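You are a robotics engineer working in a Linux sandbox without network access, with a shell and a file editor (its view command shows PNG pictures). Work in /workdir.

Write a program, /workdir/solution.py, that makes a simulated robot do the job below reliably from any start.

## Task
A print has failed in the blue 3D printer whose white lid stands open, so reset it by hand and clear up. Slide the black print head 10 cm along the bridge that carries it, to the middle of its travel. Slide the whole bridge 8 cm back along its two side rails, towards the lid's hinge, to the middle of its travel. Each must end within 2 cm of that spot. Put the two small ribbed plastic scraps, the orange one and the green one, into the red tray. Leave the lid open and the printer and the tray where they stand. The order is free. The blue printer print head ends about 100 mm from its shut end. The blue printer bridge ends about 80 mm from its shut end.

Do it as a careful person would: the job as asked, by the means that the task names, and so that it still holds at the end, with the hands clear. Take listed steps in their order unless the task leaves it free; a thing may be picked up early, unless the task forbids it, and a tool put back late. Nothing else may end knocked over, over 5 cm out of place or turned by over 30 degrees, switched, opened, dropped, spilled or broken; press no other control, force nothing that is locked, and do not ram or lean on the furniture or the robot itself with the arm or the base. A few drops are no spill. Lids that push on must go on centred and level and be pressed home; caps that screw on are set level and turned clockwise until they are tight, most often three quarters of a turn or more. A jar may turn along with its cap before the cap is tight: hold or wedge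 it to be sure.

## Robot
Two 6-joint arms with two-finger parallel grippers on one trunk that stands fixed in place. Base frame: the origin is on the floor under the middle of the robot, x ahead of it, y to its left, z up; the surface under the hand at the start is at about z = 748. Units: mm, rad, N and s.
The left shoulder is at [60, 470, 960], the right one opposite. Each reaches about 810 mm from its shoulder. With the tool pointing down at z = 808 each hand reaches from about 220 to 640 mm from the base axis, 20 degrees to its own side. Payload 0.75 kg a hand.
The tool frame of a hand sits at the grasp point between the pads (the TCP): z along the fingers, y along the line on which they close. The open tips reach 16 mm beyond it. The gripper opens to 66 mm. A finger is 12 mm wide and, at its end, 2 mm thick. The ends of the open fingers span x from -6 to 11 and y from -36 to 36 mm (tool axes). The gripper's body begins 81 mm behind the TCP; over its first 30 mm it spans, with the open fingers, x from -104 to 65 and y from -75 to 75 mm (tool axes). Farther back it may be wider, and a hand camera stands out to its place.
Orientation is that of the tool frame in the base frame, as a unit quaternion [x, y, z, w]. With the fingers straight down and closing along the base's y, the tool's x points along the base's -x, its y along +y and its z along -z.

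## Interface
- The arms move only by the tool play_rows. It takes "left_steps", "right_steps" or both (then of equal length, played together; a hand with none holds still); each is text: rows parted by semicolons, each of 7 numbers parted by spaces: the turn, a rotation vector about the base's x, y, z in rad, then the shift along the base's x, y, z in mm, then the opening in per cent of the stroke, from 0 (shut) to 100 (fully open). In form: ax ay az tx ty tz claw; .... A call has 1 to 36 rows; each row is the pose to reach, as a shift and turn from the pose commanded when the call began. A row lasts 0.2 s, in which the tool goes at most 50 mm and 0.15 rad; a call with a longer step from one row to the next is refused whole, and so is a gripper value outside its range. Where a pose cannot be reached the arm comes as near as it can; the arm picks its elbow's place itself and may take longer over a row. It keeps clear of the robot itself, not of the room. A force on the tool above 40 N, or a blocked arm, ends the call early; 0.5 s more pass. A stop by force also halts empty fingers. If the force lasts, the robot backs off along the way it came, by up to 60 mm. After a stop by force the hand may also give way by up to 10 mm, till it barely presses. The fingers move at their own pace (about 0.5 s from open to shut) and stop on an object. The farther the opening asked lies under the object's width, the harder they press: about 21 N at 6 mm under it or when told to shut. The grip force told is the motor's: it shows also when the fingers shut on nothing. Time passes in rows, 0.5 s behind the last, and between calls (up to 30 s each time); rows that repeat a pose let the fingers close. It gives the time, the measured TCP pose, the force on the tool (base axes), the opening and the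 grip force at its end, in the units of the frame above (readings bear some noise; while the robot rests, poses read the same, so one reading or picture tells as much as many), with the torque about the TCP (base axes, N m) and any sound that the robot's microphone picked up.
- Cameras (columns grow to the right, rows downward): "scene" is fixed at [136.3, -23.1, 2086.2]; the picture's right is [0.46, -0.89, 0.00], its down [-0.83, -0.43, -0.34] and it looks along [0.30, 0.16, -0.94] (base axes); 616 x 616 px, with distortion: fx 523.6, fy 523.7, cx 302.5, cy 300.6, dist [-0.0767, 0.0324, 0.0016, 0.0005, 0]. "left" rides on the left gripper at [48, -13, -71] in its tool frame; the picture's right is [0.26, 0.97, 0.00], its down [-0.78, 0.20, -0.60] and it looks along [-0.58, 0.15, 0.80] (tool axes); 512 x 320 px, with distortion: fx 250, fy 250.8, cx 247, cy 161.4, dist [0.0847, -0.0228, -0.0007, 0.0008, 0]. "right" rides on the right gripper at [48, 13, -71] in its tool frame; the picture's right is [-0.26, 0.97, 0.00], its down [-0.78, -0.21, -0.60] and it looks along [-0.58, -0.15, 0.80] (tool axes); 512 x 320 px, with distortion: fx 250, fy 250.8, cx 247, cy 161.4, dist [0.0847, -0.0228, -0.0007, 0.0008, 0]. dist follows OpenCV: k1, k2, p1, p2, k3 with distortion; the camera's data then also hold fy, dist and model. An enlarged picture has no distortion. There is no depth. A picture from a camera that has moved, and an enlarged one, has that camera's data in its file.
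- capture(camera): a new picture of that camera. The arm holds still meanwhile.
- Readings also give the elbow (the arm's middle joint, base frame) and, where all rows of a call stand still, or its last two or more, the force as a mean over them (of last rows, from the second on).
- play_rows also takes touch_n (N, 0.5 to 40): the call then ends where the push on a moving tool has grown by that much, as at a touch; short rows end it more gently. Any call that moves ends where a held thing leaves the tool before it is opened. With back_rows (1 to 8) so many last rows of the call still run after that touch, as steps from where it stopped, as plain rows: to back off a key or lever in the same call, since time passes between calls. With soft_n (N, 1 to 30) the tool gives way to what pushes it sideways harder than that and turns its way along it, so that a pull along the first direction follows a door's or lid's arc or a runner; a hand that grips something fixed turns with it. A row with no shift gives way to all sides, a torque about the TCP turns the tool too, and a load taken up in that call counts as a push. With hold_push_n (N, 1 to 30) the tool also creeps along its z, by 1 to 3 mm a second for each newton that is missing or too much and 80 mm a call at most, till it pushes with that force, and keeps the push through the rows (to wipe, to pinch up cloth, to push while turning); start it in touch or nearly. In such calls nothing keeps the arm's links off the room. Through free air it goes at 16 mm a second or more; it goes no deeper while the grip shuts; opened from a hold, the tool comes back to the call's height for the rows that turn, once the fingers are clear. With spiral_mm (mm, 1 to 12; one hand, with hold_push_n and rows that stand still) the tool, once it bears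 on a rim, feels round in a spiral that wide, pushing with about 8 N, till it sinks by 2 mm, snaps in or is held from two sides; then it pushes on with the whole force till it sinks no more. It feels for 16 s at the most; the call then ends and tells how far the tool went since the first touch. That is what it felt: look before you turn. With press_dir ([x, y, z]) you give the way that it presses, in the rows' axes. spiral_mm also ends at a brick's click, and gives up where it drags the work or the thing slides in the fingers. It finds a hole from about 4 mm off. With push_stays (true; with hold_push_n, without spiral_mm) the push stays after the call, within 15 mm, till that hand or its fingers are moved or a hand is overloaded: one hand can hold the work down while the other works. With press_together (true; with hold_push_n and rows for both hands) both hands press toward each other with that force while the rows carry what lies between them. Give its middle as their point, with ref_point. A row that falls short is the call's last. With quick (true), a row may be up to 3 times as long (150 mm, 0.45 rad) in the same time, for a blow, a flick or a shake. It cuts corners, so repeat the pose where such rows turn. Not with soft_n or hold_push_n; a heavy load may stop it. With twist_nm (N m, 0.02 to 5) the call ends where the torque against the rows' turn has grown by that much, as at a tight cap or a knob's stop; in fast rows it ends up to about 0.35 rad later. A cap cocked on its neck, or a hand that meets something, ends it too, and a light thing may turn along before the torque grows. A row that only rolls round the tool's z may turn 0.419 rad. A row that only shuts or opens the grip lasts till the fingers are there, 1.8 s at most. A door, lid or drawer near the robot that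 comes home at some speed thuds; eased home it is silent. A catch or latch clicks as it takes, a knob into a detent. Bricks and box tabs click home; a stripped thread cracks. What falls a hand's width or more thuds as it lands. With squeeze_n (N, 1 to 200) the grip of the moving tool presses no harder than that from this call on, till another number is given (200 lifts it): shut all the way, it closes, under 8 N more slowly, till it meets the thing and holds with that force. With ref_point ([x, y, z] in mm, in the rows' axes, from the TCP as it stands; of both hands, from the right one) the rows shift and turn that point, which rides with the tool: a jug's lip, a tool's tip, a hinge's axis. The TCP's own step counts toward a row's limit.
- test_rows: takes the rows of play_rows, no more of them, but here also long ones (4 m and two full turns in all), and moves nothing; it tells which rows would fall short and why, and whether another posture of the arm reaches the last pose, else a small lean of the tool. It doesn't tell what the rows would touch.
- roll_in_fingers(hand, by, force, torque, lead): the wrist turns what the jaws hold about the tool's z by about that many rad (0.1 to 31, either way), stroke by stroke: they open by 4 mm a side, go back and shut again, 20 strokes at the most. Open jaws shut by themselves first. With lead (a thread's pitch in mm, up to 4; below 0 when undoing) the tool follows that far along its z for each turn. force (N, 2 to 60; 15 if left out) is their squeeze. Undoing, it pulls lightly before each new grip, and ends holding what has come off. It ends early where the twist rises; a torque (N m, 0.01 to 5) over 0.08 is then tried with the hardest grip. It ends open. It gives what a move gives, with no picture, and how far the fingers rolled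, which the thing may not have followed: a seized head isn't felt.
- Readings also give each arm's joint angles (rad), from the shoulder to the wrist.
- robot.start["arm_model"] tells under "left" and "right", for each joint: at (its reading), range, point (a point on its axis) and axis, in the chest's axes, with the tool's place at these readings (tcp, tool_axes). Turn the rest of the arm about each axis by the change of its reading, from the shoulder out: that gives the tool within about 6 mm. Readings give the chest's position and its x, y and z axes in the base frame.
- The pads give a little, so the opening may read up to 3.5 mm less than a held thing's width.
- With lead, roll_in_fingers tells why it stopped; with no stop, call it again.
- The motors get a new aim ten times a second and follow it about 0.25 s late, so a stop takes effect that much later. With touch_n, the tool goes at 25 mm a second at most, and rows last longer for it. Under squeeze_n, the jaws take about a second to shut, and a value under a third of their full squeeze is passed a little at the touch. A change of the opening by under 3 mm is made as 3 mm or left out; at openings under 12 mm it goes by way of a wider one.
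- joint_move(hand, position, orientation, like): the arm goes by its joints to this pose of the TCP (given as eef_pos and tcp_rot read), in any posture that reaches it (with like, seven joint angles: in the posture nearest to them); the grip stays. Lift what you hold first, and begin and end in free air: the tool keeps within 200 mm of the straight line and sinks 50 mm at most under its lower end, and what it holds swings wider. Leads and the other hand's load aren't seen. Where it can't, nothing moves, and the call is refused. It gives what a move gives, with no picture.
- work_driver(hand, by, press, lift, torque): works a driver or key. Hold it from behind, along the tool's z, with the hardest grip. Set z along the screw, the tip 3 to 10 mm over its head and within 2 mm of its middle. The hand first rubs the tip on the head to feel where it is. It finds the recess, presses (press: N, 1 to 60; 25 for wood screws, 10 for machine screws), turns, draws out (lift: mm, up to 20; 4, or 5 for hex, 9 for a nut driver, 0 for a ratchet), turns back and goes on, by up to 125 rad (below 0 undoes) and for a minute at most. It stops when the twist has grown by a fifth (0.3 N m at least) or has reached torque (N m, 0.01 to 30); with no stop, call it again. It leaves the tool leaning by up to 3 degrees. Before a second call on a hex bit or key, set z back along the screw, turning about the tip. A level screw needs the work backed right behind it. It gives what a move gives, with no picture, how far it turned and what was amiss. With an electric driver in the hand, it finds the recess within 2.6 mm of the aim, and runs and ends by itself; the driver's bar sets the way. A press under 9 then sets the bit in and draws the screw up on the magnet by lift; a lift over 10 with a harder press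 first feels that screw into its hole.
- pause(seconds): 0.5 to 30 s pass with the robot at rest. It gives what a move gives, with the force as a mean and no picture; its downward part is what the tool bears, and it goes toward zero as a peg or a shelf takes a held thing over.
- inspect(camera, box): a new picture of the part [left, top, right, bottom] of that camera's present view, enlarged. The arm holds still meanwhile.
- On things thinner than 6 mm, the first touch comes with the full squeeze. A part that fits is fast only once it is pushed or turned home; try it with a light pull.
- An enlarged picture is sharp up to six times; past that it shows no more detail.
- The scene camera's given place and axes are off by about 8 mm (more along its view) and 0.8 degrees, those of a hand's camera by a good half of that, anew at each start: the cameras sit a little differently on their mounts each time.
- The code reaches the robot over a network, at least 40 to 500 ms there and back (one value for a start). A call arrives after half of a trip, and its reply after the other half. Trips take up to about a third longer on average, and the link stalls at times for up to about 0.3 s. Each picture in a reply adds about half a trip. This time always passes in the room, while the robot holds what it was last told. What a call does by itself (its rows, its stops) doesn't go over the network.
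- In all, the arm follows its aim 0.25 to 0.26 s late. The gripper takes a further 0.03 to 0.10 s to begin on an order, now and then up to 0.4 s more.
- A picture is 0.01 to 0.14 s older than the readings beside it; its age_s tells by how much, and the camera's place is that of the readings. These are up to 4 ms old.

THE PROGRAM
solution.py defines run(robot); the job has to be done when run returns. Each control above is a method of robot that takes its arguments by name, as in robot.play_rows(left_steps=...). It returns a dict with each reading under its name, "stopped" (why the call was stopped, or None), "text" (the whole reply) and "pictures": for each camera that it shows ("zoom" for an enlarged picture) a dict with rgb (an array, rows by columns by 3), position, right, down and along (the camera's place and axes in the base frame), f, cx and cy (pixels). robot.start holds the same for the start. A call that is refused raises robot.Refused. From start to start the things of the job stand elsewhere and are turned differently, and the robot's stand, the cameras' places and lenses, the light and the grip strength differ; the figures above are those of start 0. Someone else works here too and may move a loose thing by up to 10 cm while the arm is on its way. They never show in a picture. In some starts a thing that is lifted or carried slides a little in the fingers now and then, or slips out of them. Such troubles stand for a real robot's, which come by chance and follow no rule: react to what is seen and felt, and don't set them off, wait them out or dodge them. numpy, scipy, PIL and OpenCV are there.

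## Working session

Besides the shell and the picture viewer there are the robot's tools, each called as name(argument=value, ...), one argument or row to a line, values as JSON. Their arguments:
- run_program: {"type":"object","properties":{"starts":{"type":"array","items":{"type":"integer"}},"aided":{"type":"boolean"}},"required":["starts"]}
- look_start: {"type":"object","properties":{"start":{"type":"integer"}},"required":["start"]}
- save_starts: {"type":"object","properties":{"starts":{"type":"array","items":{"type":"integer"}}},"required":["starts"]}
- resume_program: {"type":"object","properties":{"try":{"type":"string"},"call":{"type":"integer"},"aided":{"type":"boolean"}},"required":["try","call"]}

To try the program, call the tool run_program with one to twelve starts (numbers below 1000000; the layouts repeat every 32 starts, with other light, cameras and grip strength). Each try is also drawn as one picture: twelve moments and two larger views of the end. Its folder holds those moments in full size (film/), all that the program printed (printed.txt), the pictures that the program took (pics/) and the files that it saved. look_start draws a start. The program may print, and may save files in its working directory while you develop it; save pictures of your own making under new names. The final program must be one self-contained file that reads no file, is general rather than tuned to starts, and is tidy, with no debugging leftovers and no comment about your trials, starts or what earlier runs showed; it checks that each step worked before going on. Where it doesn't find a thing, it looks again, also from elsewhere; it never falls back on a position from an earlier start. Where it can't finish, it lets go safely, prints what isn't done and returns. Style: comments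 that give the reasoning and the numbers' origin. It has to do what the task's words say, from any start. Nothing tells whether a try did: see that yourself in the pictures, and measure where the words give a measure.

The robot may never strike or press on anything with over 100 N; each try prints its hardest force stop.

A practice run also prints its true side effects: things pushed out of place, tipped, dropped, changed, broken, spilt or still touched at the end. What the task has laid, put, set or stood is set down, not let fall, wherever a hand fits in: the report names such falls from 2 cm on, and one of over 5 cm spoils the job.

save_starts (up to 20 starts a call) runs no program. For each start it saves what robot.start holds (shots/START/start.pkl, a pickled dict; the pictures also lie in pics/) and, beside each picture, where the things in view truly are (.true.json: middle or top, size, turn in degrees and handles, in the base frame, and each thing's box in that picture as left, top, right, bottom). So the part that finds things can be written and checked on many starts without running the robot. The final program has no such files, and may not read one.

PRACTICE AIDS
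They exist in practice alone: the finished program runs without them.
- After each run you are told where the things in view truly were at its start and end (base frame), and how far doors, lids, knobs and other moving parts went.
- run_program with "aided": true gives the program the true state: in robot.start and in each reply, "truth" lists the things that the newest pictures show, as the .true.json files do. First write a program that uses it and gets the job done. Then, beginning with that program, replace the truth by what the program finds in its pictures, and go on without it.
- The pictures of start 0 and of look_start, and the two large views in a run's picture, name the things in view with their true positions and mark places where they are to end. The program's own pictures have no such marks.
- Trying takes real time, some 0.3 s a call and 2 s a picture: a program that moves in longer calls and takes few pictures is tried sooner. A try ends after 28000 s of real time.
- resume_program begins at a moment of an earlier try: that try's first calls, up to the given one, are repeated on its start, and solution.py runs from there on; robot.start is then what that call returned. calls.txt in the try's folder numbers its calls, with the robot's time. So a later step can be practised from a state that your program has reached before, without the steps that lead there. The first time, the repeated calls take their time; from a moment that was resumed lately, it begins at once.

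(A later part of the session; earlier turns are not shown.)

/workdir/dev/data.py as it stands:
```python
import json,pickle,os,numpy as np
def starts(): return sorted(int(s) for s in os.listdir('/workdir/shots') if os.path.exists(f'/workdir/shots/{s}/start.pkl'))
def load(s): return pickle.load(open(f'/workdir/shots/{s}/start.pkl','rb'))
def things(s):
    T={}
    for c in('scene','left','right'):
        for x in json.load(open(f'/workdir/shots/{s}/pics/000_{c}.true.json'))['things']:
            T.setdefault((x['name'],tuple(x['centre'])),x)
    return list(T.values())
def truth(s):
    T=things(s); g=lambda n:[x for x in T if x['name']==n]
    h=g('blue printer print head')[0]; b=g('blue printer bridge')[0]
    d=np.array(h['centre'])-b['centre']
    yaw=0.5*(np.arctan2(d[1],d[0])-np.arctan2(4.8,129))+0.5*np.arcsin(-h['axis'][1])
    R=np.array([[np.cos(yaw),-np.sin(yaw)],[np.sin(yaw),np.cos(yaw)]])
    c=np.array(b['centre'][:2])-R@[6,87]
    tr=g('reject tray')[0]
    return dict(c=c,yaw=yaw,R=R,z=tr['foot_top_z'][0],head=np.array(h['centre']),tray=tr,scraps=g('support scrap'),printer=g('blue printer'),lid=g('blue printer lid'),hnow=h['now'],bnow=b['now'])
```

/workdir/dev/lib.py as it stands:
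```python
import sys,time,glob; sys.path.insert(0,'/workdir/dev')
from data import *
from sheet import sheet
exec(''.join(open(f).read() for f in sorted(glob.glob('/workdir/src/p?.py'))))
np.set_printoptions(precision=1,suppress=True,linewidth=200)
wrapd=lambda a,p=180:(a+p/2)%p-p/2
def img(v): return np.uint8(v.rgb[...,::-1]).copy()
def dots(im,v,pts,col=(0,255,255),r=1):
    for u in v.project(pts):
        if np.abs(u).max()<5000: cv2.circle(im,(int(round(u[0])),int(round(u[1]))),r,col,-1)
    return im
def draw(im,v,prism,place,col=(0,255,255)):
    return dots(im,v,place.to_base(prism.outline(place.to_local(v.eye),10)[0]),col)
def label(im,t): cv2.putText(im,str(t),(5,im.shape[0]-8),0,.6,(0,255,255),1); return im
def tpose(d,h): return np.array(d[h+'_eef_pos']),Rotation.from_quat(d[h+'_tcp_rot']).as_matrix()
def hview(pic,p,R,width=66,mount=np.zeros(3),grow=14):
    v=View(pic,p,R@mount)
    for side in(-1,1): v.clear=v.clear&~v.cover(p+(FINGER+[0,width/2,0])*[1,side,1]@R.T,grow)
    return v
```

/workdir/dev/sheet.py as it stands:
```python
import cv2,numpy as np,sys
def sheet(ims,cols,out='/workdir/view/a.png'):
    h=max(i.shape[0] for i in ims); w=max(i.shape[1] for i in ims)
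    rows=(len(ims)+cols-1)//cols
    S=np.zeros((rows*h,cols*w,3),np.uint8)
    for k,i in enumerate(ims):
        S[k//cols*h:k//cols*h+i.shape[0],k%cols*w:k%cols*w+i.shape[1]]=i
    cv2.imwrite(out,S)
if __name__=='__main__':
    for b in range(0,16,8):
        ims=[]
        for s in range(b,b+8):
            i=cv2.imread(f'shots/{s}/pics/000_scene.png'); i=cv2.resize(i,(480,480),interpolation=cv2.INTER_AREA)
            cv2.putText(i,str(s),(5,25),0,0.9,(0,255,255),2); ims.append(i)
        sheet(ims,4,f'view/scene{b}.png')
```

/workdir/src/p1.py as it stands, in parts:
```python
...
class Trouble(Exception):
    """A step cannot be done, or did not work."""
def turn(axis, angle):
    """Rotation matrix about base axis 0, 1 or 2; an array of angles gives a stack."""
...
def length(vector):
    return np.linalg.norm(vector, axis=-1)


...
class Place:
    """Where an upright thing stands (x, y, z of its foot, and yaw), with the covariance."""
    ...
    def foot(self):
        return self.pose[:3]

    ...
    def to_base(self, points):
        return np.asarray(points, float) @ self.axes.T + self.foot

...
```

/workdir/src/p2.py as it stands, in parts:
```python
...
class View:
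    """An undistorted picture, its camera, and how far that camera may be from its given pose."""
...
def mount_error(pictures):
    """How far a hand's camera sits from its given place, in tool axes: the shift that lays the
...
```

View /workdir/view/a.png

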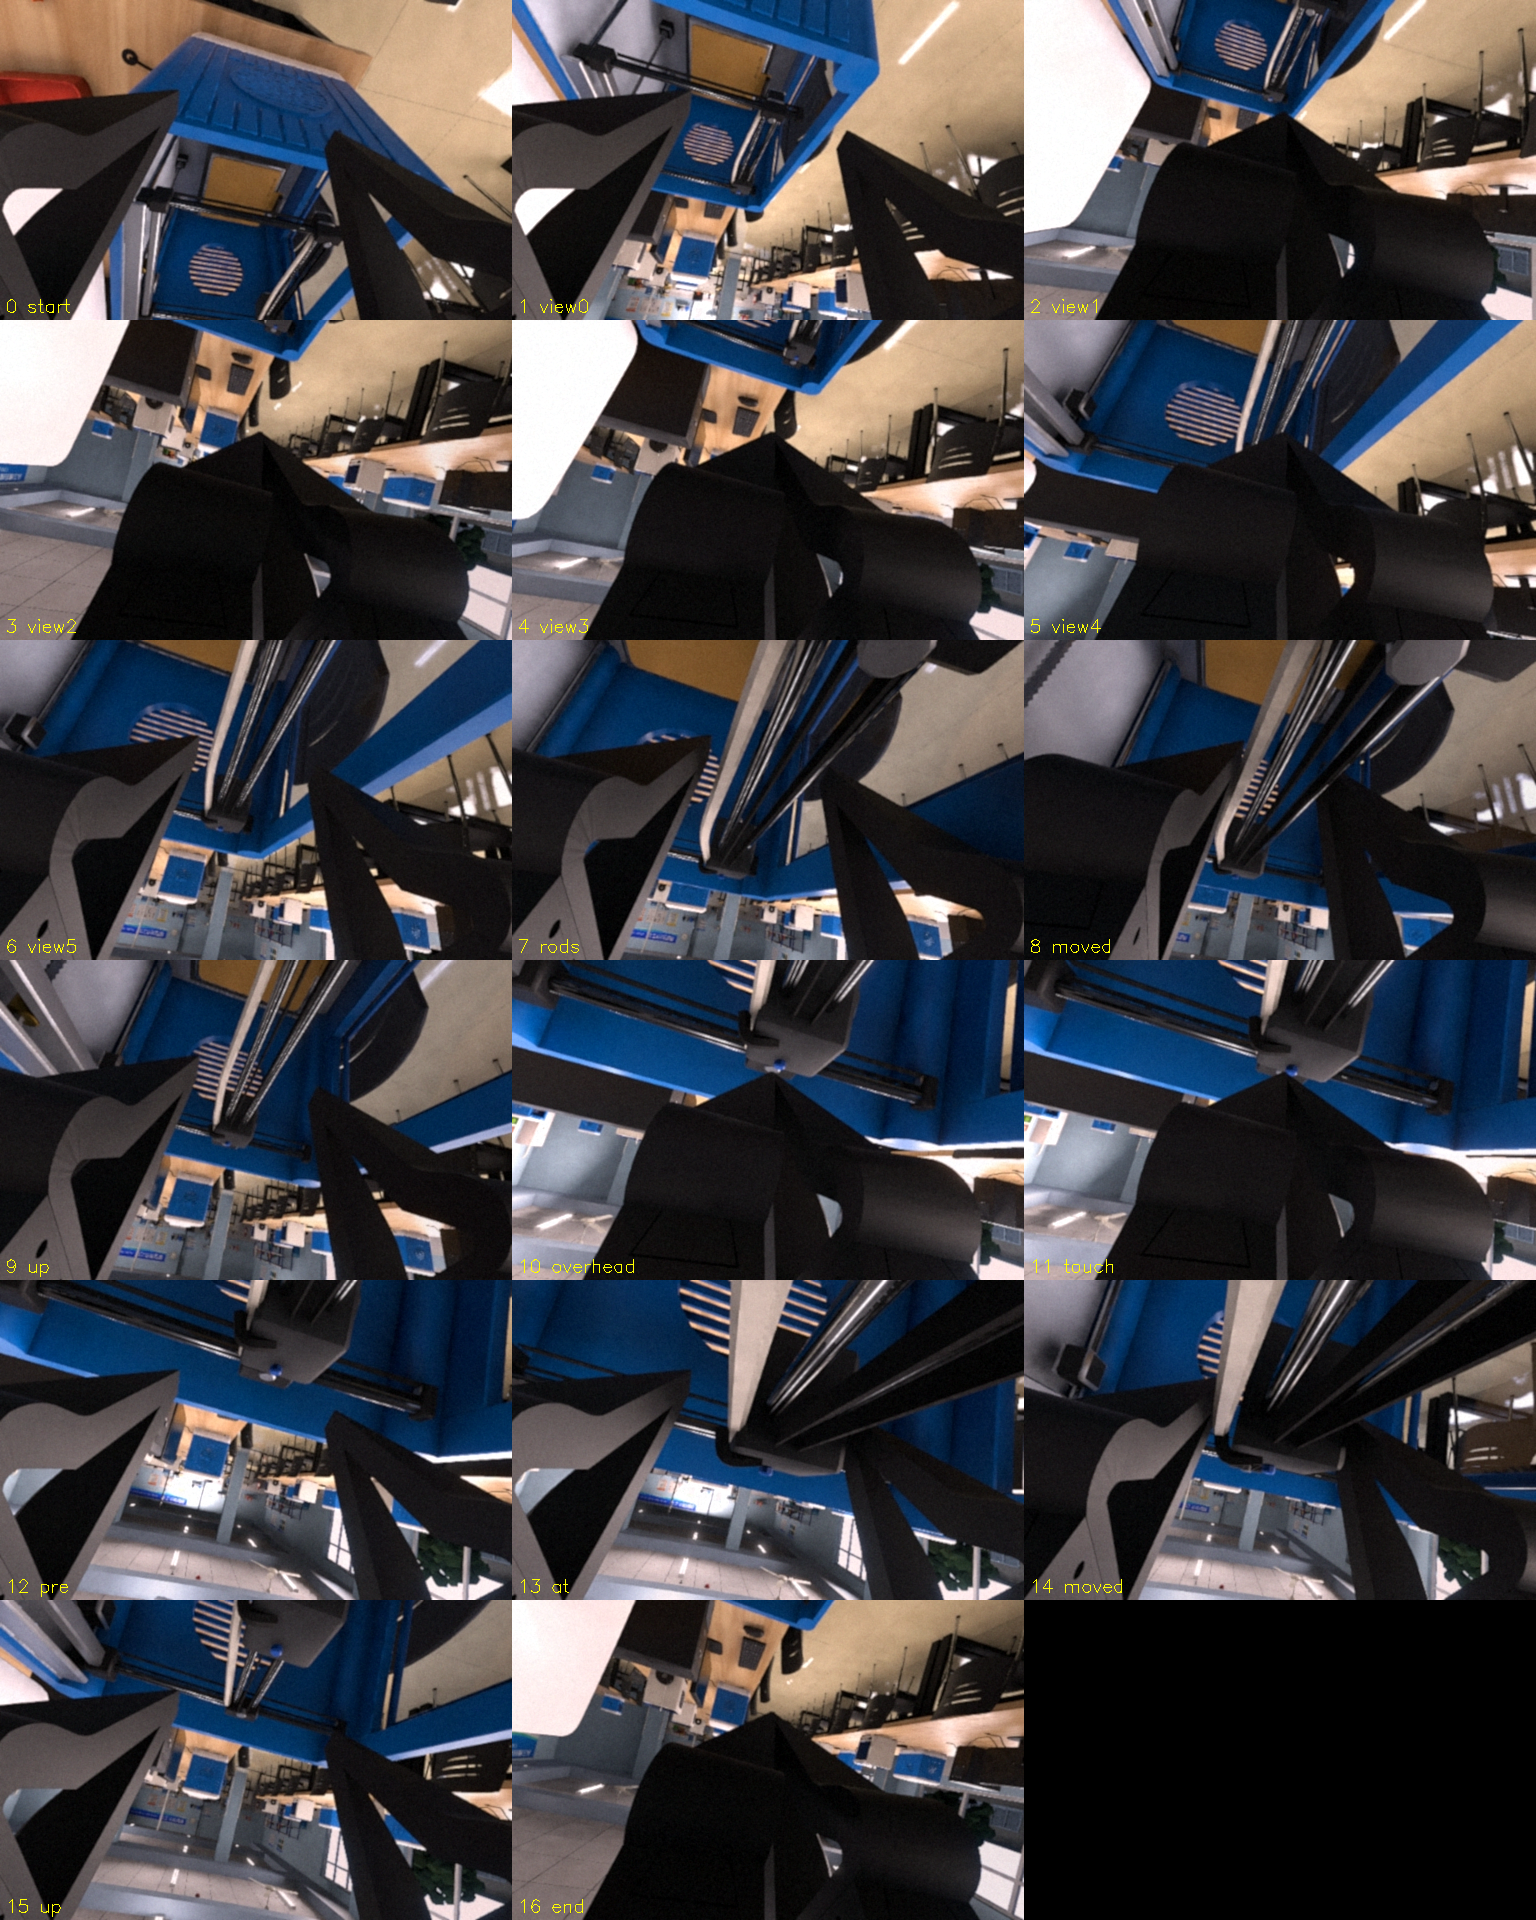

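```bash
cd /workdir && cat > src/p3.py <<'E'


# ---------------------------------------------------------------------------------------------
# Moving

# Link lengths and the upper arm's kink, from the robot's arm model. The joint ranges are cut so
# that neither elbow nor wrist gets straight, and the arm does not fold onto itself.
UPPER_ARM, FOREARM, HAND, KINK = 305.9, 300.0, 199.7, 0.1956
JOINT_LOW = np.array([-2.2, -1.1, KINK + 0.36, -2.9, 0.2, -2.9])
JOINT_HIGH = np.array([2.2, 1.2, 2.65, 2.9, 2.17, 2.9])
FOLDED = np.array([-0.7, 2.2, 0.0, 1.65])       # joints 2 to 5 with the hand drawn in

# The arm as balls. Finger and hand: x, y, z in tool axes and radius. Links: share and radius.
FINGER_BALLS = np.array([[3, 1, 12, 5], [2, 4, 0, 8], [2, 8, -17, 14],
                         [-10, 15, -45, 17], [14, 15, -45, 17]], float)
HAND_BALLS = np.array([[0, y, -87, 23] for y in (-58, -30, 0, 30, 58)]
                      + [[52, 14, -80, 15], [-65, 0, -115, 30], [-95, 0, -115, 30]]
                      + [[0, 0, -120, 35], [0, 0, -160, 35], [0, 0, -200, 40]], float)
FOREARM_BALLS = np.array([[0, 52], [0.2, 30], [0.35, 26], [0.5, 26], [0.7, 45], [0.85, 35]])


def tool_axes(heading, tilt, roll=0.0):
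    """Fingers down, then tilted towards the heading, then rolled about themselves."""
    return turn(2, heading) @ turn(1, np.pi - np.asarray(tilt)) @ turn(2, roll)


class Room:
    """Boxes to keep clear of."""

    def __init__(self):
        self.boxes = []

    def add(self, low, high, origin=np.zeros(3), axes=np.eye(3), margin=0.0):
        low, high = np.array(low, float), np.array(high, float)
        self.boxes.append((origin + axes @ (low + high) / 2, axes, (high - low) / 2, margin))

    def gap(self, centres, radii):
        """The least distance of each set of balls from the boxes; negative inside one."""
        gaps = np.inf
        for middle, axes, half, margin in self.boxes:
            beyond = np.abs((centres - middle) @ axes) - half
            distance = length(np.maximum(beyond, 0)) + np.minimum(beyond.max(-1), 0)
            gaps = np.minimum(gaps, distance - margin)
        return np.min(gaps - radii, -1)


class ArmModel:
    """Kinematics and shape of one arm. Postures are six joint angles; all methods take stacks."""

    def __init__(self, hand):
        self.hand, self.side = hand, 1.0 if hand == "left" else -1.0
        self.shoulder = np.array([60.0, 470.0 * self.side, 960.0])

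    def forward(self, posture):
        """Elbow, wrist, TCP and tool axes."""
        q = np.moveaxis(posture, -1, 0)
        elbow = self.shoulder + UPPER_ARM * (turn(2, q[0]) @ turn(1, q[1] + KINK))[..., 2]
        forearm = turn(2, q[0]) @ turn(1, q[1] + q[2])
        wrist = elbow + FOREARM * forearm[..., 2]
        axes = forearm @ turn(2, q[3]) @ turn(1, q[4]) @ turn(2, q[5])
        return elbow, wrist, wrist + HAND * axes[..., 2], axes

    def inverse(self, position, axes):
        """The elbow-up posture for a pose, and whether it lies within the joints' ranges."""
        wrist = position - HAND * axes[..., 2] - self.shoulder
        cosine = (length(wrist) ** 2 - UPPER_ARM ** 2 - FOREARM ** 2) / (2 * UPPER_ARM * FOREARM)
        bend = np.arccos(np.clip(cosine, -1, 1))
        swing = np.arctan2(wrist[..., 1], wrist[..., 0])
        lean = (np.arctan2(length(wrist[..., :2]), wrist[..., 2])
                - np.arctan2(FOREARM * np.sin(bend), UPPER_ARM + FOREARM * np.cos(bend)))
        rest = turn(1, -lean - bend) @ turn(2, -swing) @ axes
        posture = np.stack([swing, lean - KINK, bend + KINK,
                            np.arctan2(rest[..., 1, 2], rest[..., 0, 2]),
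                            np.arccos(np.clip(rest[..., 2, 2], -1, 1)),
                            np.arctan2(rest[..., 2, 1], -rest[..., 2, 0])], -1)
        return posture, np.all((posture > JOINT_LOW) & (posture < JOINT_HIGH), -1)

    def balls(self, posture, opening):
        elbow, wrist, position, axes = self.forward(posture)
        finger = FINGER_BALLS + [0, opening / 2, 0, 0]
        hand = np.vstack([finger, finger * [1, -1, 1, 1], HAND_BALLS * [1, -self.side, 1, 1]])
        centres = [position[..., None, :] + hand[:, :3] @ np.swapaxes(axes, -1, -2),
                   elbow[..., None, :] + FOREARM_BALLS[:, :1] * (wrist - elbow)[..., None, :]]
        return np.concatenate(centres, -2), np.r_[hand[:, 3], FOREARM_BALLS[:, 1]]

    def plan(self, room, start, goal, opening):
        """A string of postures from start to goal that is short and keeps its distance. Three
        postures on the way are improved by random trials, from a direct and a folded guess."""
        def string(corners, count):
            shares = np.linspace(0, 4, 4 * count + 1)
            return np.maximum(0, 1 - np.abs(shares[:, None] - np.arange(5))) @ corners

        def cost(corners):
            postures = string(corners, 10)
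            centres, radii = self.balls(postures, opening)
            steps = (length(np.diff(centres, axis=-3)).mean(-1)
                     + 50 * length(np.diff(postures, axis=-2)))
            crowding = np.maximum(0, 1 - room.gap(centres, radii) / 45) ** 3
            return np.sum(steps * (1 + 15 * (crowding[..., 1:] + crowding[..., :-1])), -1)

        random = np.random.default_rng(0)
        direct = np.linspace(start, goal, 5)
        folded = np.array([start, start, direct[2], goal, goal])
        folded[1:4, 1:5] = FOLDED
        # A path may come as near to things as its own ends must.
        least = min(3.0, room.gap(*self.balls(direct[[0, 4]], opening)).min() - 3)
        for boldness in (0.3, 0.6, 1.0):
            paths = []
            for corners in (direct, folded):
                for spread in np.geomspace(boldness, 0.03, 20):
                    tries = np.repeat(corners[None], 24, 0)
                    nudges = random.normal(0, spread, (23, 3, 6)) * (random.random((23, 3, 6)) < 0.4)
                    tries[1:, 1:4] = np.clip(tries[1:, 1:4] + nudges, JOINT_LOW, JOINT_HIGH)
                    corners = tries[np.argmin(cost(tries))]
                if room.gap(*self.balls(string(corners, 60), opening)).min() > least:
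                    paths.append(corners)
            if paths:
                return string(min(paths, key=cost), 150)
        raise Trouble(f"the {self.hand} arm has no free path")
E
cat > dev/t_reach.py <<'E'
from lib import *
def world(P,tray=None,walls=False):
    r=Room()
    r.add((-220,-160,0),(220,160,360),P.foot,P.axes,10)
    r.add(*LID_BOX,P.to_base(LID_HINGE),P.axes@LID_AXES,10)
    r.add((-300,-620,0),(175,620,840),margin=10)
    for y in(-470,470): r.add((-10,y-70,0),(130,y+70,1020),margin=10)
    r.add((0,-2000,0),(2000,2000,P.foot[2]-10))
    if tray is not None:
        hx,hy=TRAY.half
        for s in(-1,1):
            r.add((s*(hx-2)-2,-hy,0),(s*(hx-2)+2,hy,40),tray.foot,tray.axes)
            r.add((-hx,s*(hy-2)-2,0),(hx,s*(hy-2)+2,40),tray.foot,tray.axes)
    return r
if __name__=='__main__':
  H,T=np.meshgrid(np.radians(np.arange(-180,180,15)),np.radians([0,10,20,30,40,50]))
  for s in range(32):
    t=truth(s); P=Place([*t['c'],t['z'],t['yaw']]); tr=Place([*t['tray']['centre'][:2],t['z'],np.radians(t['tray']['yaw'])])
    r=world(P,tr); line=f'{s:2d} '
    for hand in('right','left'):
        m=ArmModel(hand)
        G=np.array(list(itertools.product(np.linspace(-56,56,5),np.linspace(-38,38,3),np.radians(np.arange(-180,180,20)),np.radians([0,12,24,36,45]),np.radians([0,-45,45,90,-90,180]))))
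        A=tool_axes(G[:,2],G[:,3],G[:,4]); p=tr.to_base(np.c_[G[:,:2],np.full(len(G),10)])-10*A[...,2]
        gap=np.inf; ok=True
        for dz in(0,35,70):
            q,o=m.inverse(p+dz*UP,A); ok=ok&o; gap=np.minimum(gap,r.gap(*m.balls(q,36)))
        good=ok&(gap>8)
        line+=f'| {hand[0]} tray {good.sum():4d} t{np.degrees(G[good,3].min()) if good.any() else -1:3.0f}'
        for sc in t['scraps']:
            G=np.array(list(itertools.product(np.radians(sc['yaw']+np.arange(0,360,90)),np.radians(np.arange(-30,51,5)))))
            A=tool_axes(G[:,0],G[:,1]); p=np.array(sc['centre'])-8*A[...,2]
            gap=np.inf; ok=True
            for d in(0*UP,70*UP,-45*A[...,2]):
                q,o=m.inverse(p+d,A); ok=ok&o; gap=np.minimum(gap,r.gap(*m.balls(q,56)))
            good=ok&(gap>6)
            line+=f'  sc {good.sum():3d} t{np.degrees(np.abs(G[good,1]).min()) if good.any() else -1:3.0f} '
    m=ArmModel('left'); line+='| head d '
    for y in(91,11):
        line+=str([int(length(P.to_base([124,y,340])-HAND*tool_axes(P.yaw,np.radians(a))[:,2]-m.shoulder)) for a in(35,45,55)])
    print(line)
E
cd dev && python t_reach.py
```

```text
 0 | r tray   12 t 24  sc  41 t  0   sc  24 t  0 | l tray    0 t -1  sc  27 t  0   sc   0 t -1 | head d [567, 533, 501][574, 540, 508]
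 1 | r tray  153 t  0  sc  68 t  0   sc  64 t  0 | l tray    0 t -1  sc   0 t -1   sc   0 t -1 | head d [594, 562, 532][628, 598, 569]
 2 | r tray   21 t 24  sc  44 t  0   sc  67 t  0 | l tray    0 t -1  sc   0 t -1   sc   0 t -1 | head d [584, 551, 520][613, 582, 553]
 3 | r tray   83 t  0  sc  53 t  0   sc  41 t  0 | l tray    0 t -1  sc   0 t -1   sc   0 t -1 | head d [593, 560, 529][620, 589, 560]
 4 | r tray    0 t -1  sc   6 t 10   sc   4 t 45 | l tray    0 t -1  sc  51 t  0   sc  28 t  0 | head d [591, 557, 525][584, 550, 517]
 5 | r tray  532 t  0  sc  44 t  0   sc  62 t  0 | l tray    0 t -1  sc   2 t 45   sc   0 t -1 | head d [614, 581, 551][645, 615, 586]
 6 | r tray    0 t -1  sc   0 t -1   sc   5 t 15 | l tray    0 t -1  sc  26 t  5   sc   4 t 25 | head d [646, 613, 582][632, 598, 566]
 7 | r tray    0 t -1  sc  54 t  0   sc  10 t 20 | l tray    0 t -1  sc   6 t 30   sc  24 t  0 | head d [609, 575, 543][611, 578, 546]
 8 | r tray    0 t -1  sc   3 t 40   sc  26 t 10 | l tray    0 t -1  sc  28 t  0   sc   4 t 35 | head d [580, 546, 514][574, 540, 507]
 9 | r tray   31 t 12  sc  60 t  0   sc  44 t  0 | l tray    0 t -1  sc   0 t -1   sc   0 t -1 | head d [581, 548, 517][610, 579, 550]
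10 | r tray  716 t  0  sc   5 t  5   sc  66 t  0 | l tray    0 t -1  sc   0 t -1   sc   0 t -1 | head d [629, 596, 565][653, 621, 591]
11 | r tray    0 t -1  sc   0 t -1   sc   0 t -1 | l tray    0 t -1  sc  30 t  0   sc  14 t 10 | head d [634, 601, 570][623, 589, 558]
12 | r tray    0 t -1  sc  28 t 10   sc  26 t 10 | l tray    0 t -1  sc  49 t  0   sc  24 t 10 | head d [587, 553, 521][587, 552, 520]
13 | r tray    0 t -1  sc   8 t 25   sc  11 t 10 | l tray    0 t -1  sc  36 t  0   sc   0 t -1 | head d [626, 592, 560][621, 587, 555]
14 | r tray    0 t -1  sc  48 t  0   sc  12 t 15 | l tray    0 t -1  sc   8 t 15   sc   0 t -1 | head d [549, 515, 482][551, 517, 484]
15 | r tray  495 t  0  sc   7 t 15   sc  11 t  0 | l tray    0 t -1  sc   0 t -1   sc   0 t -1 | head d [625, 593, 562][653, 622, 593]
16 | r tray    2 t 36  sc  60 t  0   sc  43 t  0 | l tray    0 t -1  sc   0 t -1   sc   0 t -1 | head d [591, 557, 525][611, 579, 548]
17 | r tray    0 t -1  sc  24 t  0   sc  61 t  0 | l tray    1 t 45  sc  26 t  0   sc   0 t -1 | head d [564, 529, 497][567, 533, 501]
18 | r tray    0 t -1  sc   2 t 40   sc  56 t  0 | l tray    0 t -1  sc   7 t 25   sc   0 t -1 | head d [553, 519, 486][558, 524, 491]
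19 | r tray   49 t 12  sc  36 t  0   sc  55 t  0 | l tray    0 t -1  sc  14 t  0   sc  14 t 10 | head d [572, 538, 505][571, 537, 505]
20 | r tray    2 t 45  sc   0 t -1   sc  49 t  0 | l tray    0 t -1  sc   3 t 40   sc  26 t  0 | head d [568, 533, 500][568, 534, 501]
21 | r tray  604 t  0  sc  39 t  0   sc  65 t  0 | l tray    0 t -1  sc   0 t -1   sc   0 t -1 | head d [606, 574, 543][636, 606, 577]
22 | r tray   58 t 12  sc  35 t  0   sc  56 t  0 | l tray    0 t -1  sc   0 t -1   sc   0 t -1 | head d [582, 549, 519][612, 581, 552]
23 | r tray    0 t -1  sc  42 t  0   sc   0 t -1 | l tray    0 t -1  sc  30 t  0   sc  12 t 15 | head d [571, 538, 506][564, 530, 498]
24 | r tray  255 t  0  sc  54 t  0   sc  24 t  0 | l tray    0 t -1  sc   3 t 40   sc   0 t -1 | head d [606, 573, 543][637, 606, 578]
25 | r tray    3 t 36  sc  44 t  0   sc  57 t  0 | l tray    0 t -1  sc   0 t -1   sc   0 t -1 | head d [575, 542, 511][605, 574, 545]
26 | r tray    0 t -1  sc   3 t 35   sc  10 t 20 | l tray    0 t -1  sc  55 t  0   sc  18 t 15 | head d [606, 573, 542][592, 558, 526]
27 | r tray    0 t -1  sc  37 t  0   sc  54 t  0 | l tray    0 t -1  sc  40 t  0   sc  10 t 20 | head d [584, 550, 518][581, 546, 514]
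28 | r tray   11 t 24  sc  44 t  0   sc  46 t  0 | l tray    0 t -1  sc   0 t -1   sc   0 t -1 | head d [595, 561, 529][605, 572, 540]
29 | r tray    0 t -1  sc  12 t 15   sc   7 t  5 | l tray    0 t -1  sc  22 t  5   sc   0 t -1 | head d [579, 545, 512][579, 545, 513]
30 | r tray    3 t 24  sc  45 t  0   sc  43 t  0 | l tray    0 t -1  sc   0 t -1   sc   0 t -1 | head d [533, 500, 469][562, 531, 501]
31 | r tray    0 t -1  sc   0 t -1   sc   8 t 25 | l tray    0 t -1  sc  14 t 15   sc  18 t  5 | head d [576, 542, 510][574, 540, 508]
```

```bash
cd /workdir/dev && cat > t_reach2.py <<'E'
from t_reach import *
ims=[]
for s in (4,6,7,8,11,12,13,14,17,18,23,26,27,29,31,20):
    t=truth(s); P=Place([*t['c'],t['z'],t['yaw']]); tr=Place([*t['tray']['centre'][:2],t['z'],np.radians(t['tray']['yaw'])])
    im=np.full((330,440,3),255,np.uint8); f=lambda p:np.int32(np.stack([260-np.asarray(p)[...,1]/3,320-np.asarray(p)[...,0]/3],-1))
    cv2.polylines(im,[f(P.to_base(PRINTER.top))],True,(255,0,0)); cv2.polylines(im,[cv2.convexHull(f(P.to_base(LID_CORNERS)))],True,(150,150,150))
    cv2.polylines(im,[f(tr.to_base(TRAY.top))],True,(0,0,255))
    for sc in t['scraps']: cv2.circle(im,tuple(map(int,f(sc['centre']))),5,(0,150,0),-1)
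    for y in(-470,470):
        for r in(8,650,755): cv2.circle(im,tuple(map(int,f([60,y]))),r//3,(0,0,0) if r<700 else (200,200,200),1)
    inner=tr.to_base(np.array([[x,y,0] for x in np.linspace(-68,68,9) for y in np.linspace(-48,48,9)]))
    d=[length(inner[:,:2]-[60,y]).min() for y in(-470,470)]
    cv2.putText(im,f'{s} R{d[0]:.0f} L{d[1]:.0f}',(5,20),0,.6,(0,0,0),1); ims.append(im)
sheet(ims,4)
E
python t_reach2.py
```

```text
(no output)
```

View /workdir/view/a.png

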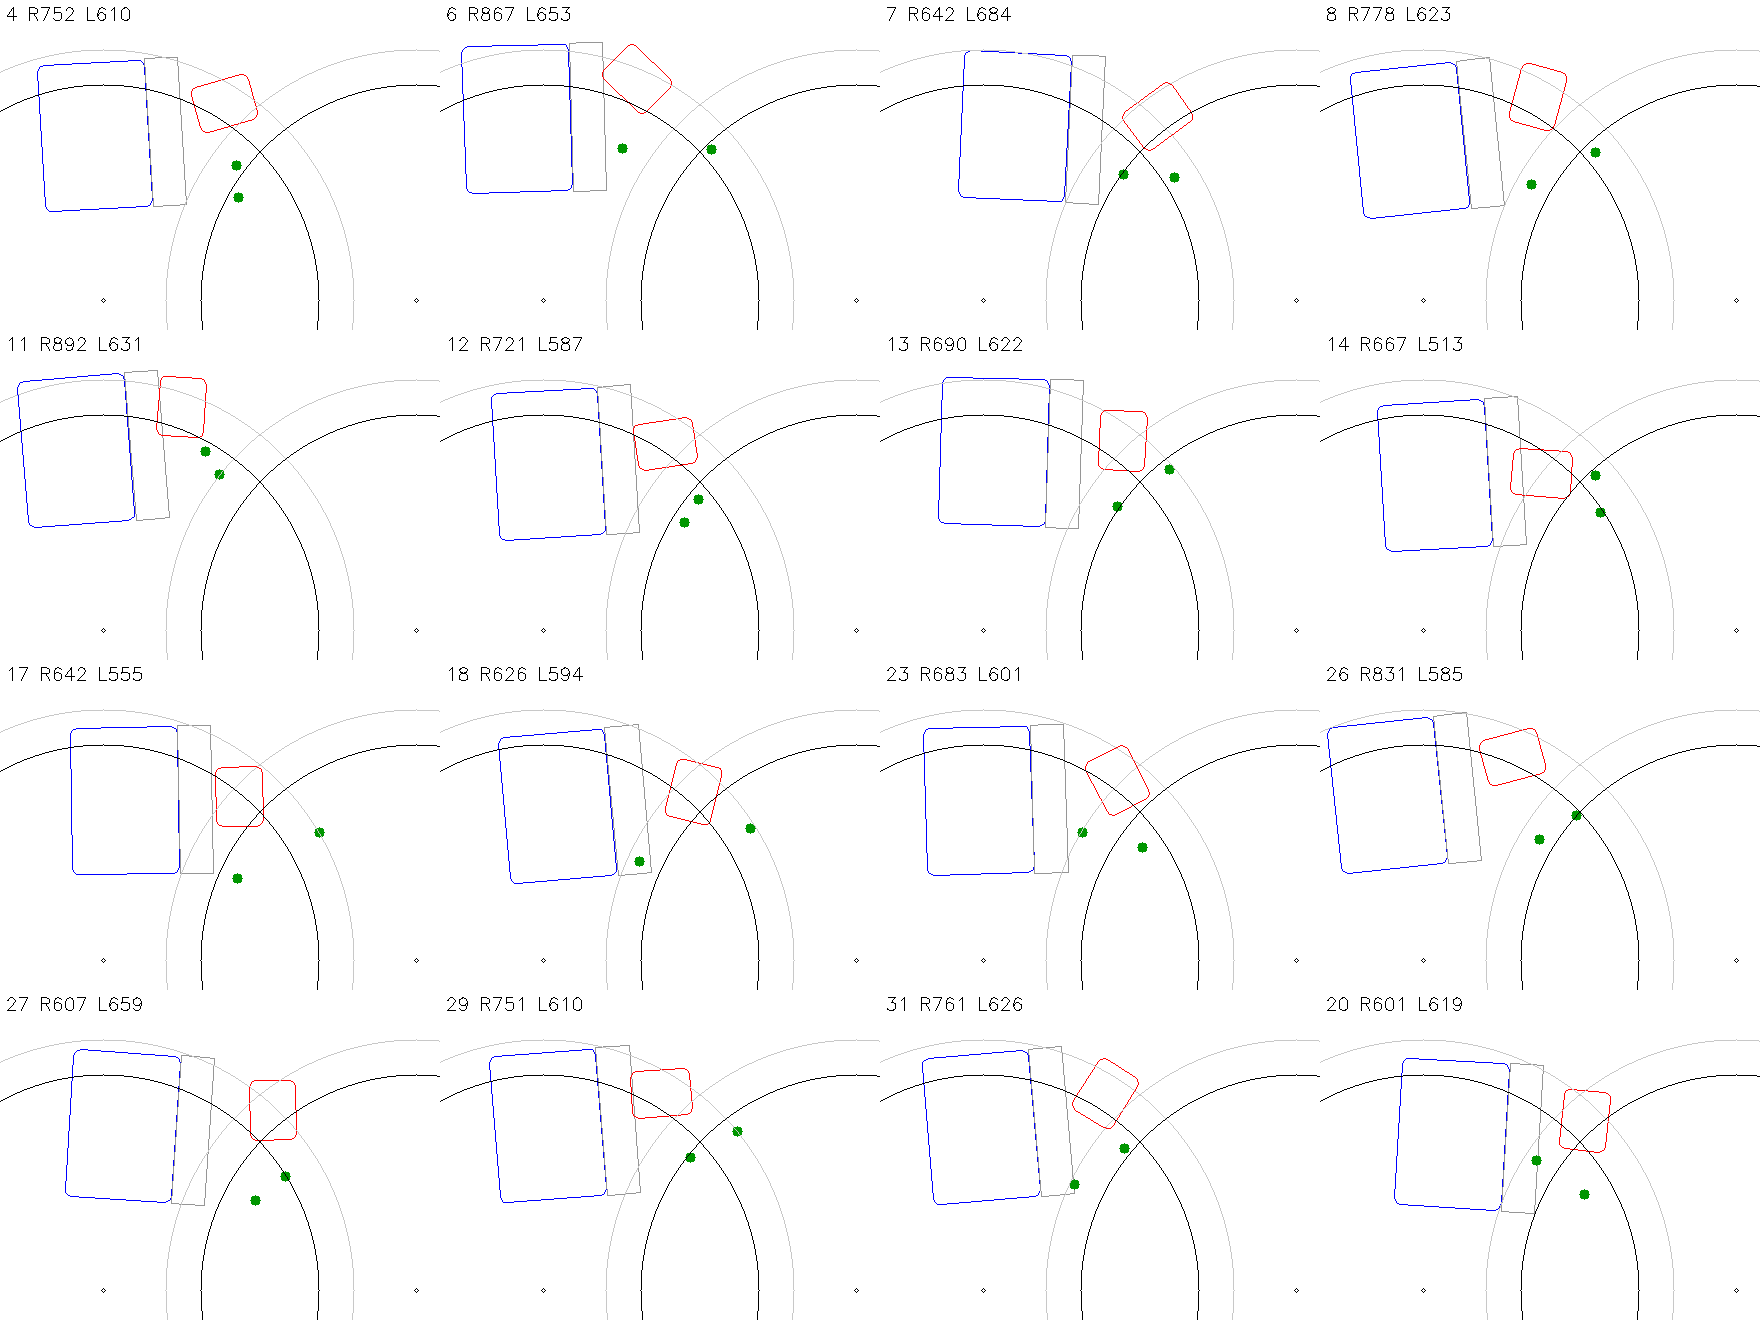

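```bash
cd /workdir/dev && python - <<'E'
from lib import *
E=np.array([load(s)['pictures']['scene']['position'] for s in starts()])
print(np.percentile(E,[0,10,50,90,100],axis=0))
for s,e in zip(starts(),E):
    if e[2]<1850 or abs(e[1])>250: print(s,e)
d=load(0); p,R=tpose(d,'left'); v=View(d['pictures']['left'],p)
t=time.time(); print(mount_error([(v,p,R)]),time.time()-t)
for s in starts()[:32]:
    print(s,np.round(load(s)['left_joint angles'],2).tolist(),end='; ')
E
cat ../runs/007_start0/printed.txt | head -60
```

```text
[[-229.6 -264.3 1238.8]
 [ 164.4 -205.5 1983.8]
 [ 487.8    0.  2110.7]
 [ 775.4  335.4 2168.2]
 [2338.2  839.7 2342.7]]
6 [-229.6  839.7 1238.8]
11 [ 833.3  386.7 2110.7]
26 [ 773.7  334.3 2120.9]
37 [ 865.8 -264.3 2227.5]
43 [ 543.   341.5 2167. ]
58 [ 121.5  368.1 2075.4]
61 [1373.1  270.9 1667.5]
62 [1412.8  339.6 1334.6]
75 [ 701.4  374.6 2144.1]
107 [ 276.5  305.4 2089. ]
122 [ 771.2  398.1 2102.4]
134 [2338.2 -224.1 1362.9]
[ 1.4 -3.5 -6.4] 0.10701966285705566
0 [0.62, -0.22, 0.0, 1.3, -0.0, 2.07, 0.62]; 1 [-0.0, -0.34, 0.0, 1.59, 0.0, 1.9, -0.0]; 2 [-0.0, -0.34, 0.0, 1.59, 0.0, 1.9, -0.0]; 3 [0.0, -0.34, 0.0, 1.59, -0.0, 1.9, 0.0]; 4 [0.61, -0.3, 0.0, 1.35, 0.0, 2.1, 0.61]; 5 [0.0, -0.34, 0.0, 1.59, 0.0, 1.9, 0.0]; 6 [0.49, -0.3, 0.0, 1.26, -0.0, 2.19, 0.49]; 7 [-1.14, -0.17, 0.0, 1.27, 0.0, 2.07, -1.14]; 8 [-1.25, -0.18, 0.0, 1.24, 0.0, 2.1, -1.25]; 9 [-0.92, -0.17, 0.0, 1.27, 0.0, 2.06, -0.92]; 10 [-0.82, -0.18, 0.0, 1.3, -0.0, 2.05, -0.82]; 11 [-1.25, -0.2, 0.0, 1.32, 0.0, 2.04, -1.25]; 12 [0.61, -0.32, 0.0, 1.37, 0.0, 2.1, 0.61]; 13 [-1.21, -0.16, 0.0, 1.24, -0.0, 2.09, -1.21]; 14 [-1.25, -0.21, 0.0, 1.33, -0.0, 2.04, -1.25]; 15 [-0.86, -0.19, 0.0, 1.33, -0.0, 2.02, -0.86]; 16 [-0.92, -0.18, 0.0, 1.32, -0.0, 2.04, -0.92]; 17 [0.62, -0.24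, 0.0, 1.34, 0.0, 2.05, 0.62]; 18 [0.4, -0.3, 0.0, 1.33, -0.0, 2.11, 0.4]; 19 [-1.18, -0.18, 0.0, 1.3, 0.0, 2.04, -1.18]; 20 [-1.23, -0.15, 0.0, 1.23, -0.0, 2.09, -1.23]; 21 [-0.0, -0.34, 0.0, 1.59, 0.0, 1.9, -0.0]; 22 [-0.93, -0.18, 0.0, 1.28, 0.0, 2.06, -0.93]; 23 [-1.25, -0.21, 0.0, 1.32, 0.0, 2.04, -1.25]; 24 [-0.85, -0.16, 0.0, 1.26, 0.0, 2.07, -0.85]; 25 [0.0, -0.34, 0.0, 1.59, -0.0, 1.9, -0.0]; 26 [-1.25, -0.15, 0.0, 1.16, 0.0, 2.15, -1.25]; 27 [-1.2, -0.18, 0.0, 1.29, 0.0, 2.05, -1.2]; 28 [-0.97, -0.17, 0.0, 1.27, -0.0, 2.07, -0.97]; 29 [-1.24, -0.19, 0.0, 1.27, -0.0, 2.07, -1.24]; 30 [-0.95, -0.17, 0.0, 1.3, -0.0, 2.05, -0.95]; 31 [-1.25, -0.17, 0.0, 1.28, -0.0, 2.06, -1.25]; snap start [0.0, 160.0]
cmd [ 278.  435. 1248.] err [ 2.  -0.9 -0.5] [-0.2  0.9 -0.2] fk [-0.2 -0.1  0.2] F [6.8, -3.8, 12.8] w 66.0 
snap view0 [0.0, 160.0]
cmd [ 278.  435. 1308.] err [ 2.2 -1.3 -4.6] [ 0.5  1.2 -0.1] fk [ 0.2 -0.2  0.1] F [2.7, 2.3, -5.8] w 0.0 
snap view1 [0.0, 160.0]
cmd [ 338.  436. 1368.] err [-1.7  0.4 -1.8] [-0.1  0.6 -0.5] fk [-0.3 -0.   0. ] F [-6.9, -0.7, -14.0] w 0.0 
snap view2 [0.0, 160.0]
cmd [ 418.  417. 1349.] err [-0.4 -0.1 -1.4] [-0.2  0.1 -0.5] fk [-0.6 -0.3 -0. ] F [-10.8, 1.2, -21.0] w 0.0 
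snap view3 [0.0, 160.0]
cmd [ 478.  464. 1168.] err [-2.4  0.3  1.7] [-0.3 -0.1 -0.5] fk [-0.3  0.1  0.1] F [1.4, -1.6, 8.4] w 0.0 
snap view4 [0.0, 160.0]
cmd [ 508.  465. 1134.] err [-2.9  0.   2.7] [-0.1 -0.1 -0.5] fk [-0.4  0.   0.3] F [1.8, -0.3, 7.4] w 50.0 
snap view5 [0.0, 160.0]
cmd [ 508.  465. 1090.] err [-0.7  0.1 -2.8] [-0.4  0.3 -0.5] fk [-0.2  0.2  1.1] F [6.8, -0.9, 6.3] w 50.0 
snap rods [0.0, 160.0]
cmd [ 508.  465. 1090.] err [-0.6 -0.3 -3.3] [-0.4  0.3 -0.5] fk [-0.5 -0.3  0.3] F [7.0, -0.8, 7.1] w 33.4 
cmd [ 508.  445. 1090.] err [-1.1  5.7 -3.3] [ 0.2  0.3 -0.4] fk [-0.3 -0.2 -0.5] F [-2.4, 3.5, -0.9] w 33.4 
cmd [ 508.  425. 1090.] err [-0.9  6.2 -3.4] [ 0.2  0.1 -0.4] fk [-0.1 -0.   0.3] F [-6.2, 3.9, -2.2] w 33.4 
cmd [ 509.  405. 1090.] err [-0.9  6.8 -3.1] [ 0.2 -0.  -0.4] fk [-0.1  0.2  0.8] F [-5.4, 5.1, -1.6] w 33.4 
cmd [ 509.  385. 1090.] err [-0.7  6.9 -3.3] [ 0.3 -0.  -0.2] fk [-0.3 -0.3 -0.6] F [-8.0, 6.2, -3.6] w 33.4 
snap moved [0.0, 89.2]
cmd [ 509.  385. 1090.] err [-0.6  6.6 -3.3] [ 0.2 -0.  -0.4] fk [-0.4 -0.  -0.6] F [2.6, -2.0, 3.0] w 50.3 
cmd [ 509.  385. 1148.] err [-2.8  1.6 -3.9] [-0.2  0.2 -0.1] fk [-0.2  0.3 -0.2] F [-14.3, 3.2, -9.8] w 50.3 
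snap up [0.0, 89.2]
cmd [ 661.  393. 1138.] err [-4.2 -1.7 -7.5] [-0.2  1.3 -0.5] fk [-0.4  0.1 -0.3] F [-19.8, 2.8, -9.1] w 0.0 
snap overhead [0.0, 89.2]
cmd [ 661.  393. 1094.] err [-1.4 -2.2 33.3] [-0.2  0.8 -0.5] fk [-0.3  0.1 -0.5] F [-8.3, 1.7, -8.5] w 0.0 stopped in row 3 (left hand): the force on the tool changed by as much as was asked; the commanded pose now lies on the row's line, as far along as the tool got
snap touch [0.0, 89.2]
cmd [ 659.  391. 1127.] err [0. 0. 0.] [0. 0. 0.] fk [-0.3  0.1 -0.5] F [-8.7, 1.0, -8.1] w 0.0 
cmd [ 659.  391. 1157.] err [-3.   1.3 10.2] [-0.2 -1.   0.2] fk [-0.2  0.  -0.2] F [-22.9, 4.8, -14.3] w 0.0 
cmd [ 663.  390. 1134.] err [-0.4  0.1  3.7] [-0.3 -0.   0. ] fk [ 0.1 -0.3 -0.3] F [15.8, -2.6, 9.8] w 66.0 
snap pre [0.0, 89.2]
cmd [ 663.  390. 1096.] err [ 2.4  0.2 -8.6] [-0.   1.1  0.1] fk [-0.5 -0.4  0.5] F [25.8, -4.5, 7.7] w 66.0 
snap at [0.0, 89.2]
cmd [ 663.  390. 1096.] err [ 2.5  2.5 -8.7] [ 0.3  1.1 -0. ] fk [-0.5 -0.4 -0.2] F [12.2, -2.5, 0.7] w 41.5 
cmd [ 638.  390. 1096.] err [ 6.1  3.3 -9. ] [ 0.8  0.7 -0.5] fk [-0.  -0.6  0.4] F [33.6, -3.5, 6.1] w 42.8 
cmd [ 613.  390. 1096.] err [ 6.   3.1 -9. ] [ 0.9  1.  -0.4] fk [0.2 0.6 0. ] F [32.3, -3.8, 3.2] w 44.3 
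cmd [ 588.  389. 1096.] err [ 6.6  3.4 -9. ] [ 0.9  1.2 -0.5] fk [-0.1 -0.2  0. ] F [32.7, -4.1, 1.7] w 45.8 
cmd [ 563.  389. 1096.] err [ 6.1  3.1 -9.3] [ 1.   1.4 -0.3] fk [-0.2  0.4 -0.4] F [28.2, -3.4, -0.4] w 47.3 
snap moved [96.4, 87.4]
cmd [ 563.  389. 1096.] err [2.1 2.  1.8] [0.  0.2 0.3] fk [-0.2 -0.3  0.3] F [16.0, -3.2, 2.8] w 66.0 
cmd [ 563.  389. 1156.] err [-0.4  1.8  2.3] [-0.   0.1  0.1] fk [-0.2 -0.4 -0.6] F [-6.3, 1.9, -9.9] w 66.0 
snap up [96.6, 87.4]
cmd [ 338.  436. 1368.] err [ 5.4 -2.1 11.4] [-0. -0. -0.] fk [0.1 0.2 0.3] F [2.2, 1.7, -9.8] w 0.0 
snap end [96.6, 87.4]
cmd [ 330. -330. 1100.] err [ 2.1 -2.1 -2.4] [-0.3  1.  -0.4] fk [ 0.1 -0.3 -0.5] F [11.4, 1.3, 7.8] w 0.0 
snap view [96.6, 87.4]
scrap [344. -41. 756.] -82.4952551037934
cmd [ 386. -172. 1011.] err [-2.7 -4.8 -3.1] [-0.7 -0.2 -0.3] fk [-0.5  0.2 -0.3] F [-11.6, -11.9, -6.0] w 66.0 
cmd [344. -41. 866.] err [-2.8 -4.6 -3.3] [-1.1  0.3  0.2] fk [-0.7  0.6  0.6] F [-11.8, -18.5, -0.8] w 66.0 
snap high [96.6, 87.4]
cmd [344. -41. 806.] err [-1.7 -2.3  2.1] [-0.6 -0.2  0.1] fk [-0.3 -0.   0.1] F [3.3, 2.6, 6.0] w 66.0 
snap low [96.6, 87.4]
cmd [344. -41. 748.] err [-1.  -1.4 16.8] [-0.7 -0.3  0.2] fk [-0.  -0.2 -0.1] F [2.9, 4.0, 3.1] w 66.0 stopped in row 11 (right hand): the force on the tool changed by as much as was asked; the commanded pose now lies on the row's line, as far along as the tool got
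z over table 16.299999999999955
snap touch [96.6, 87.4]
cmd [343. -42. 769.] err [-0.1  0.  -4. ] [ 0.  -0.  -0.1] fk [-0.6 -0.2 -0.1] F [2.1, 2.3, -1.8] w 66.0 
cmd [343. -42. 769.] err [-1.2 -0.4 -3.7] [-0.1  0.4 -0.1] fk [-0.4 -0.4 -0.4] F [3.4, 6.8, -0.1] w 22.2 
snap grip [96.6, 87.4]
cmd [343. -42. 844.] err [ -3.   -3.4 -18. ] [-1.6  1.3 -0.1] fk [-0.1 -0.   0.2] F [-1.7, -1.8, -8.3] w 22.2 
```

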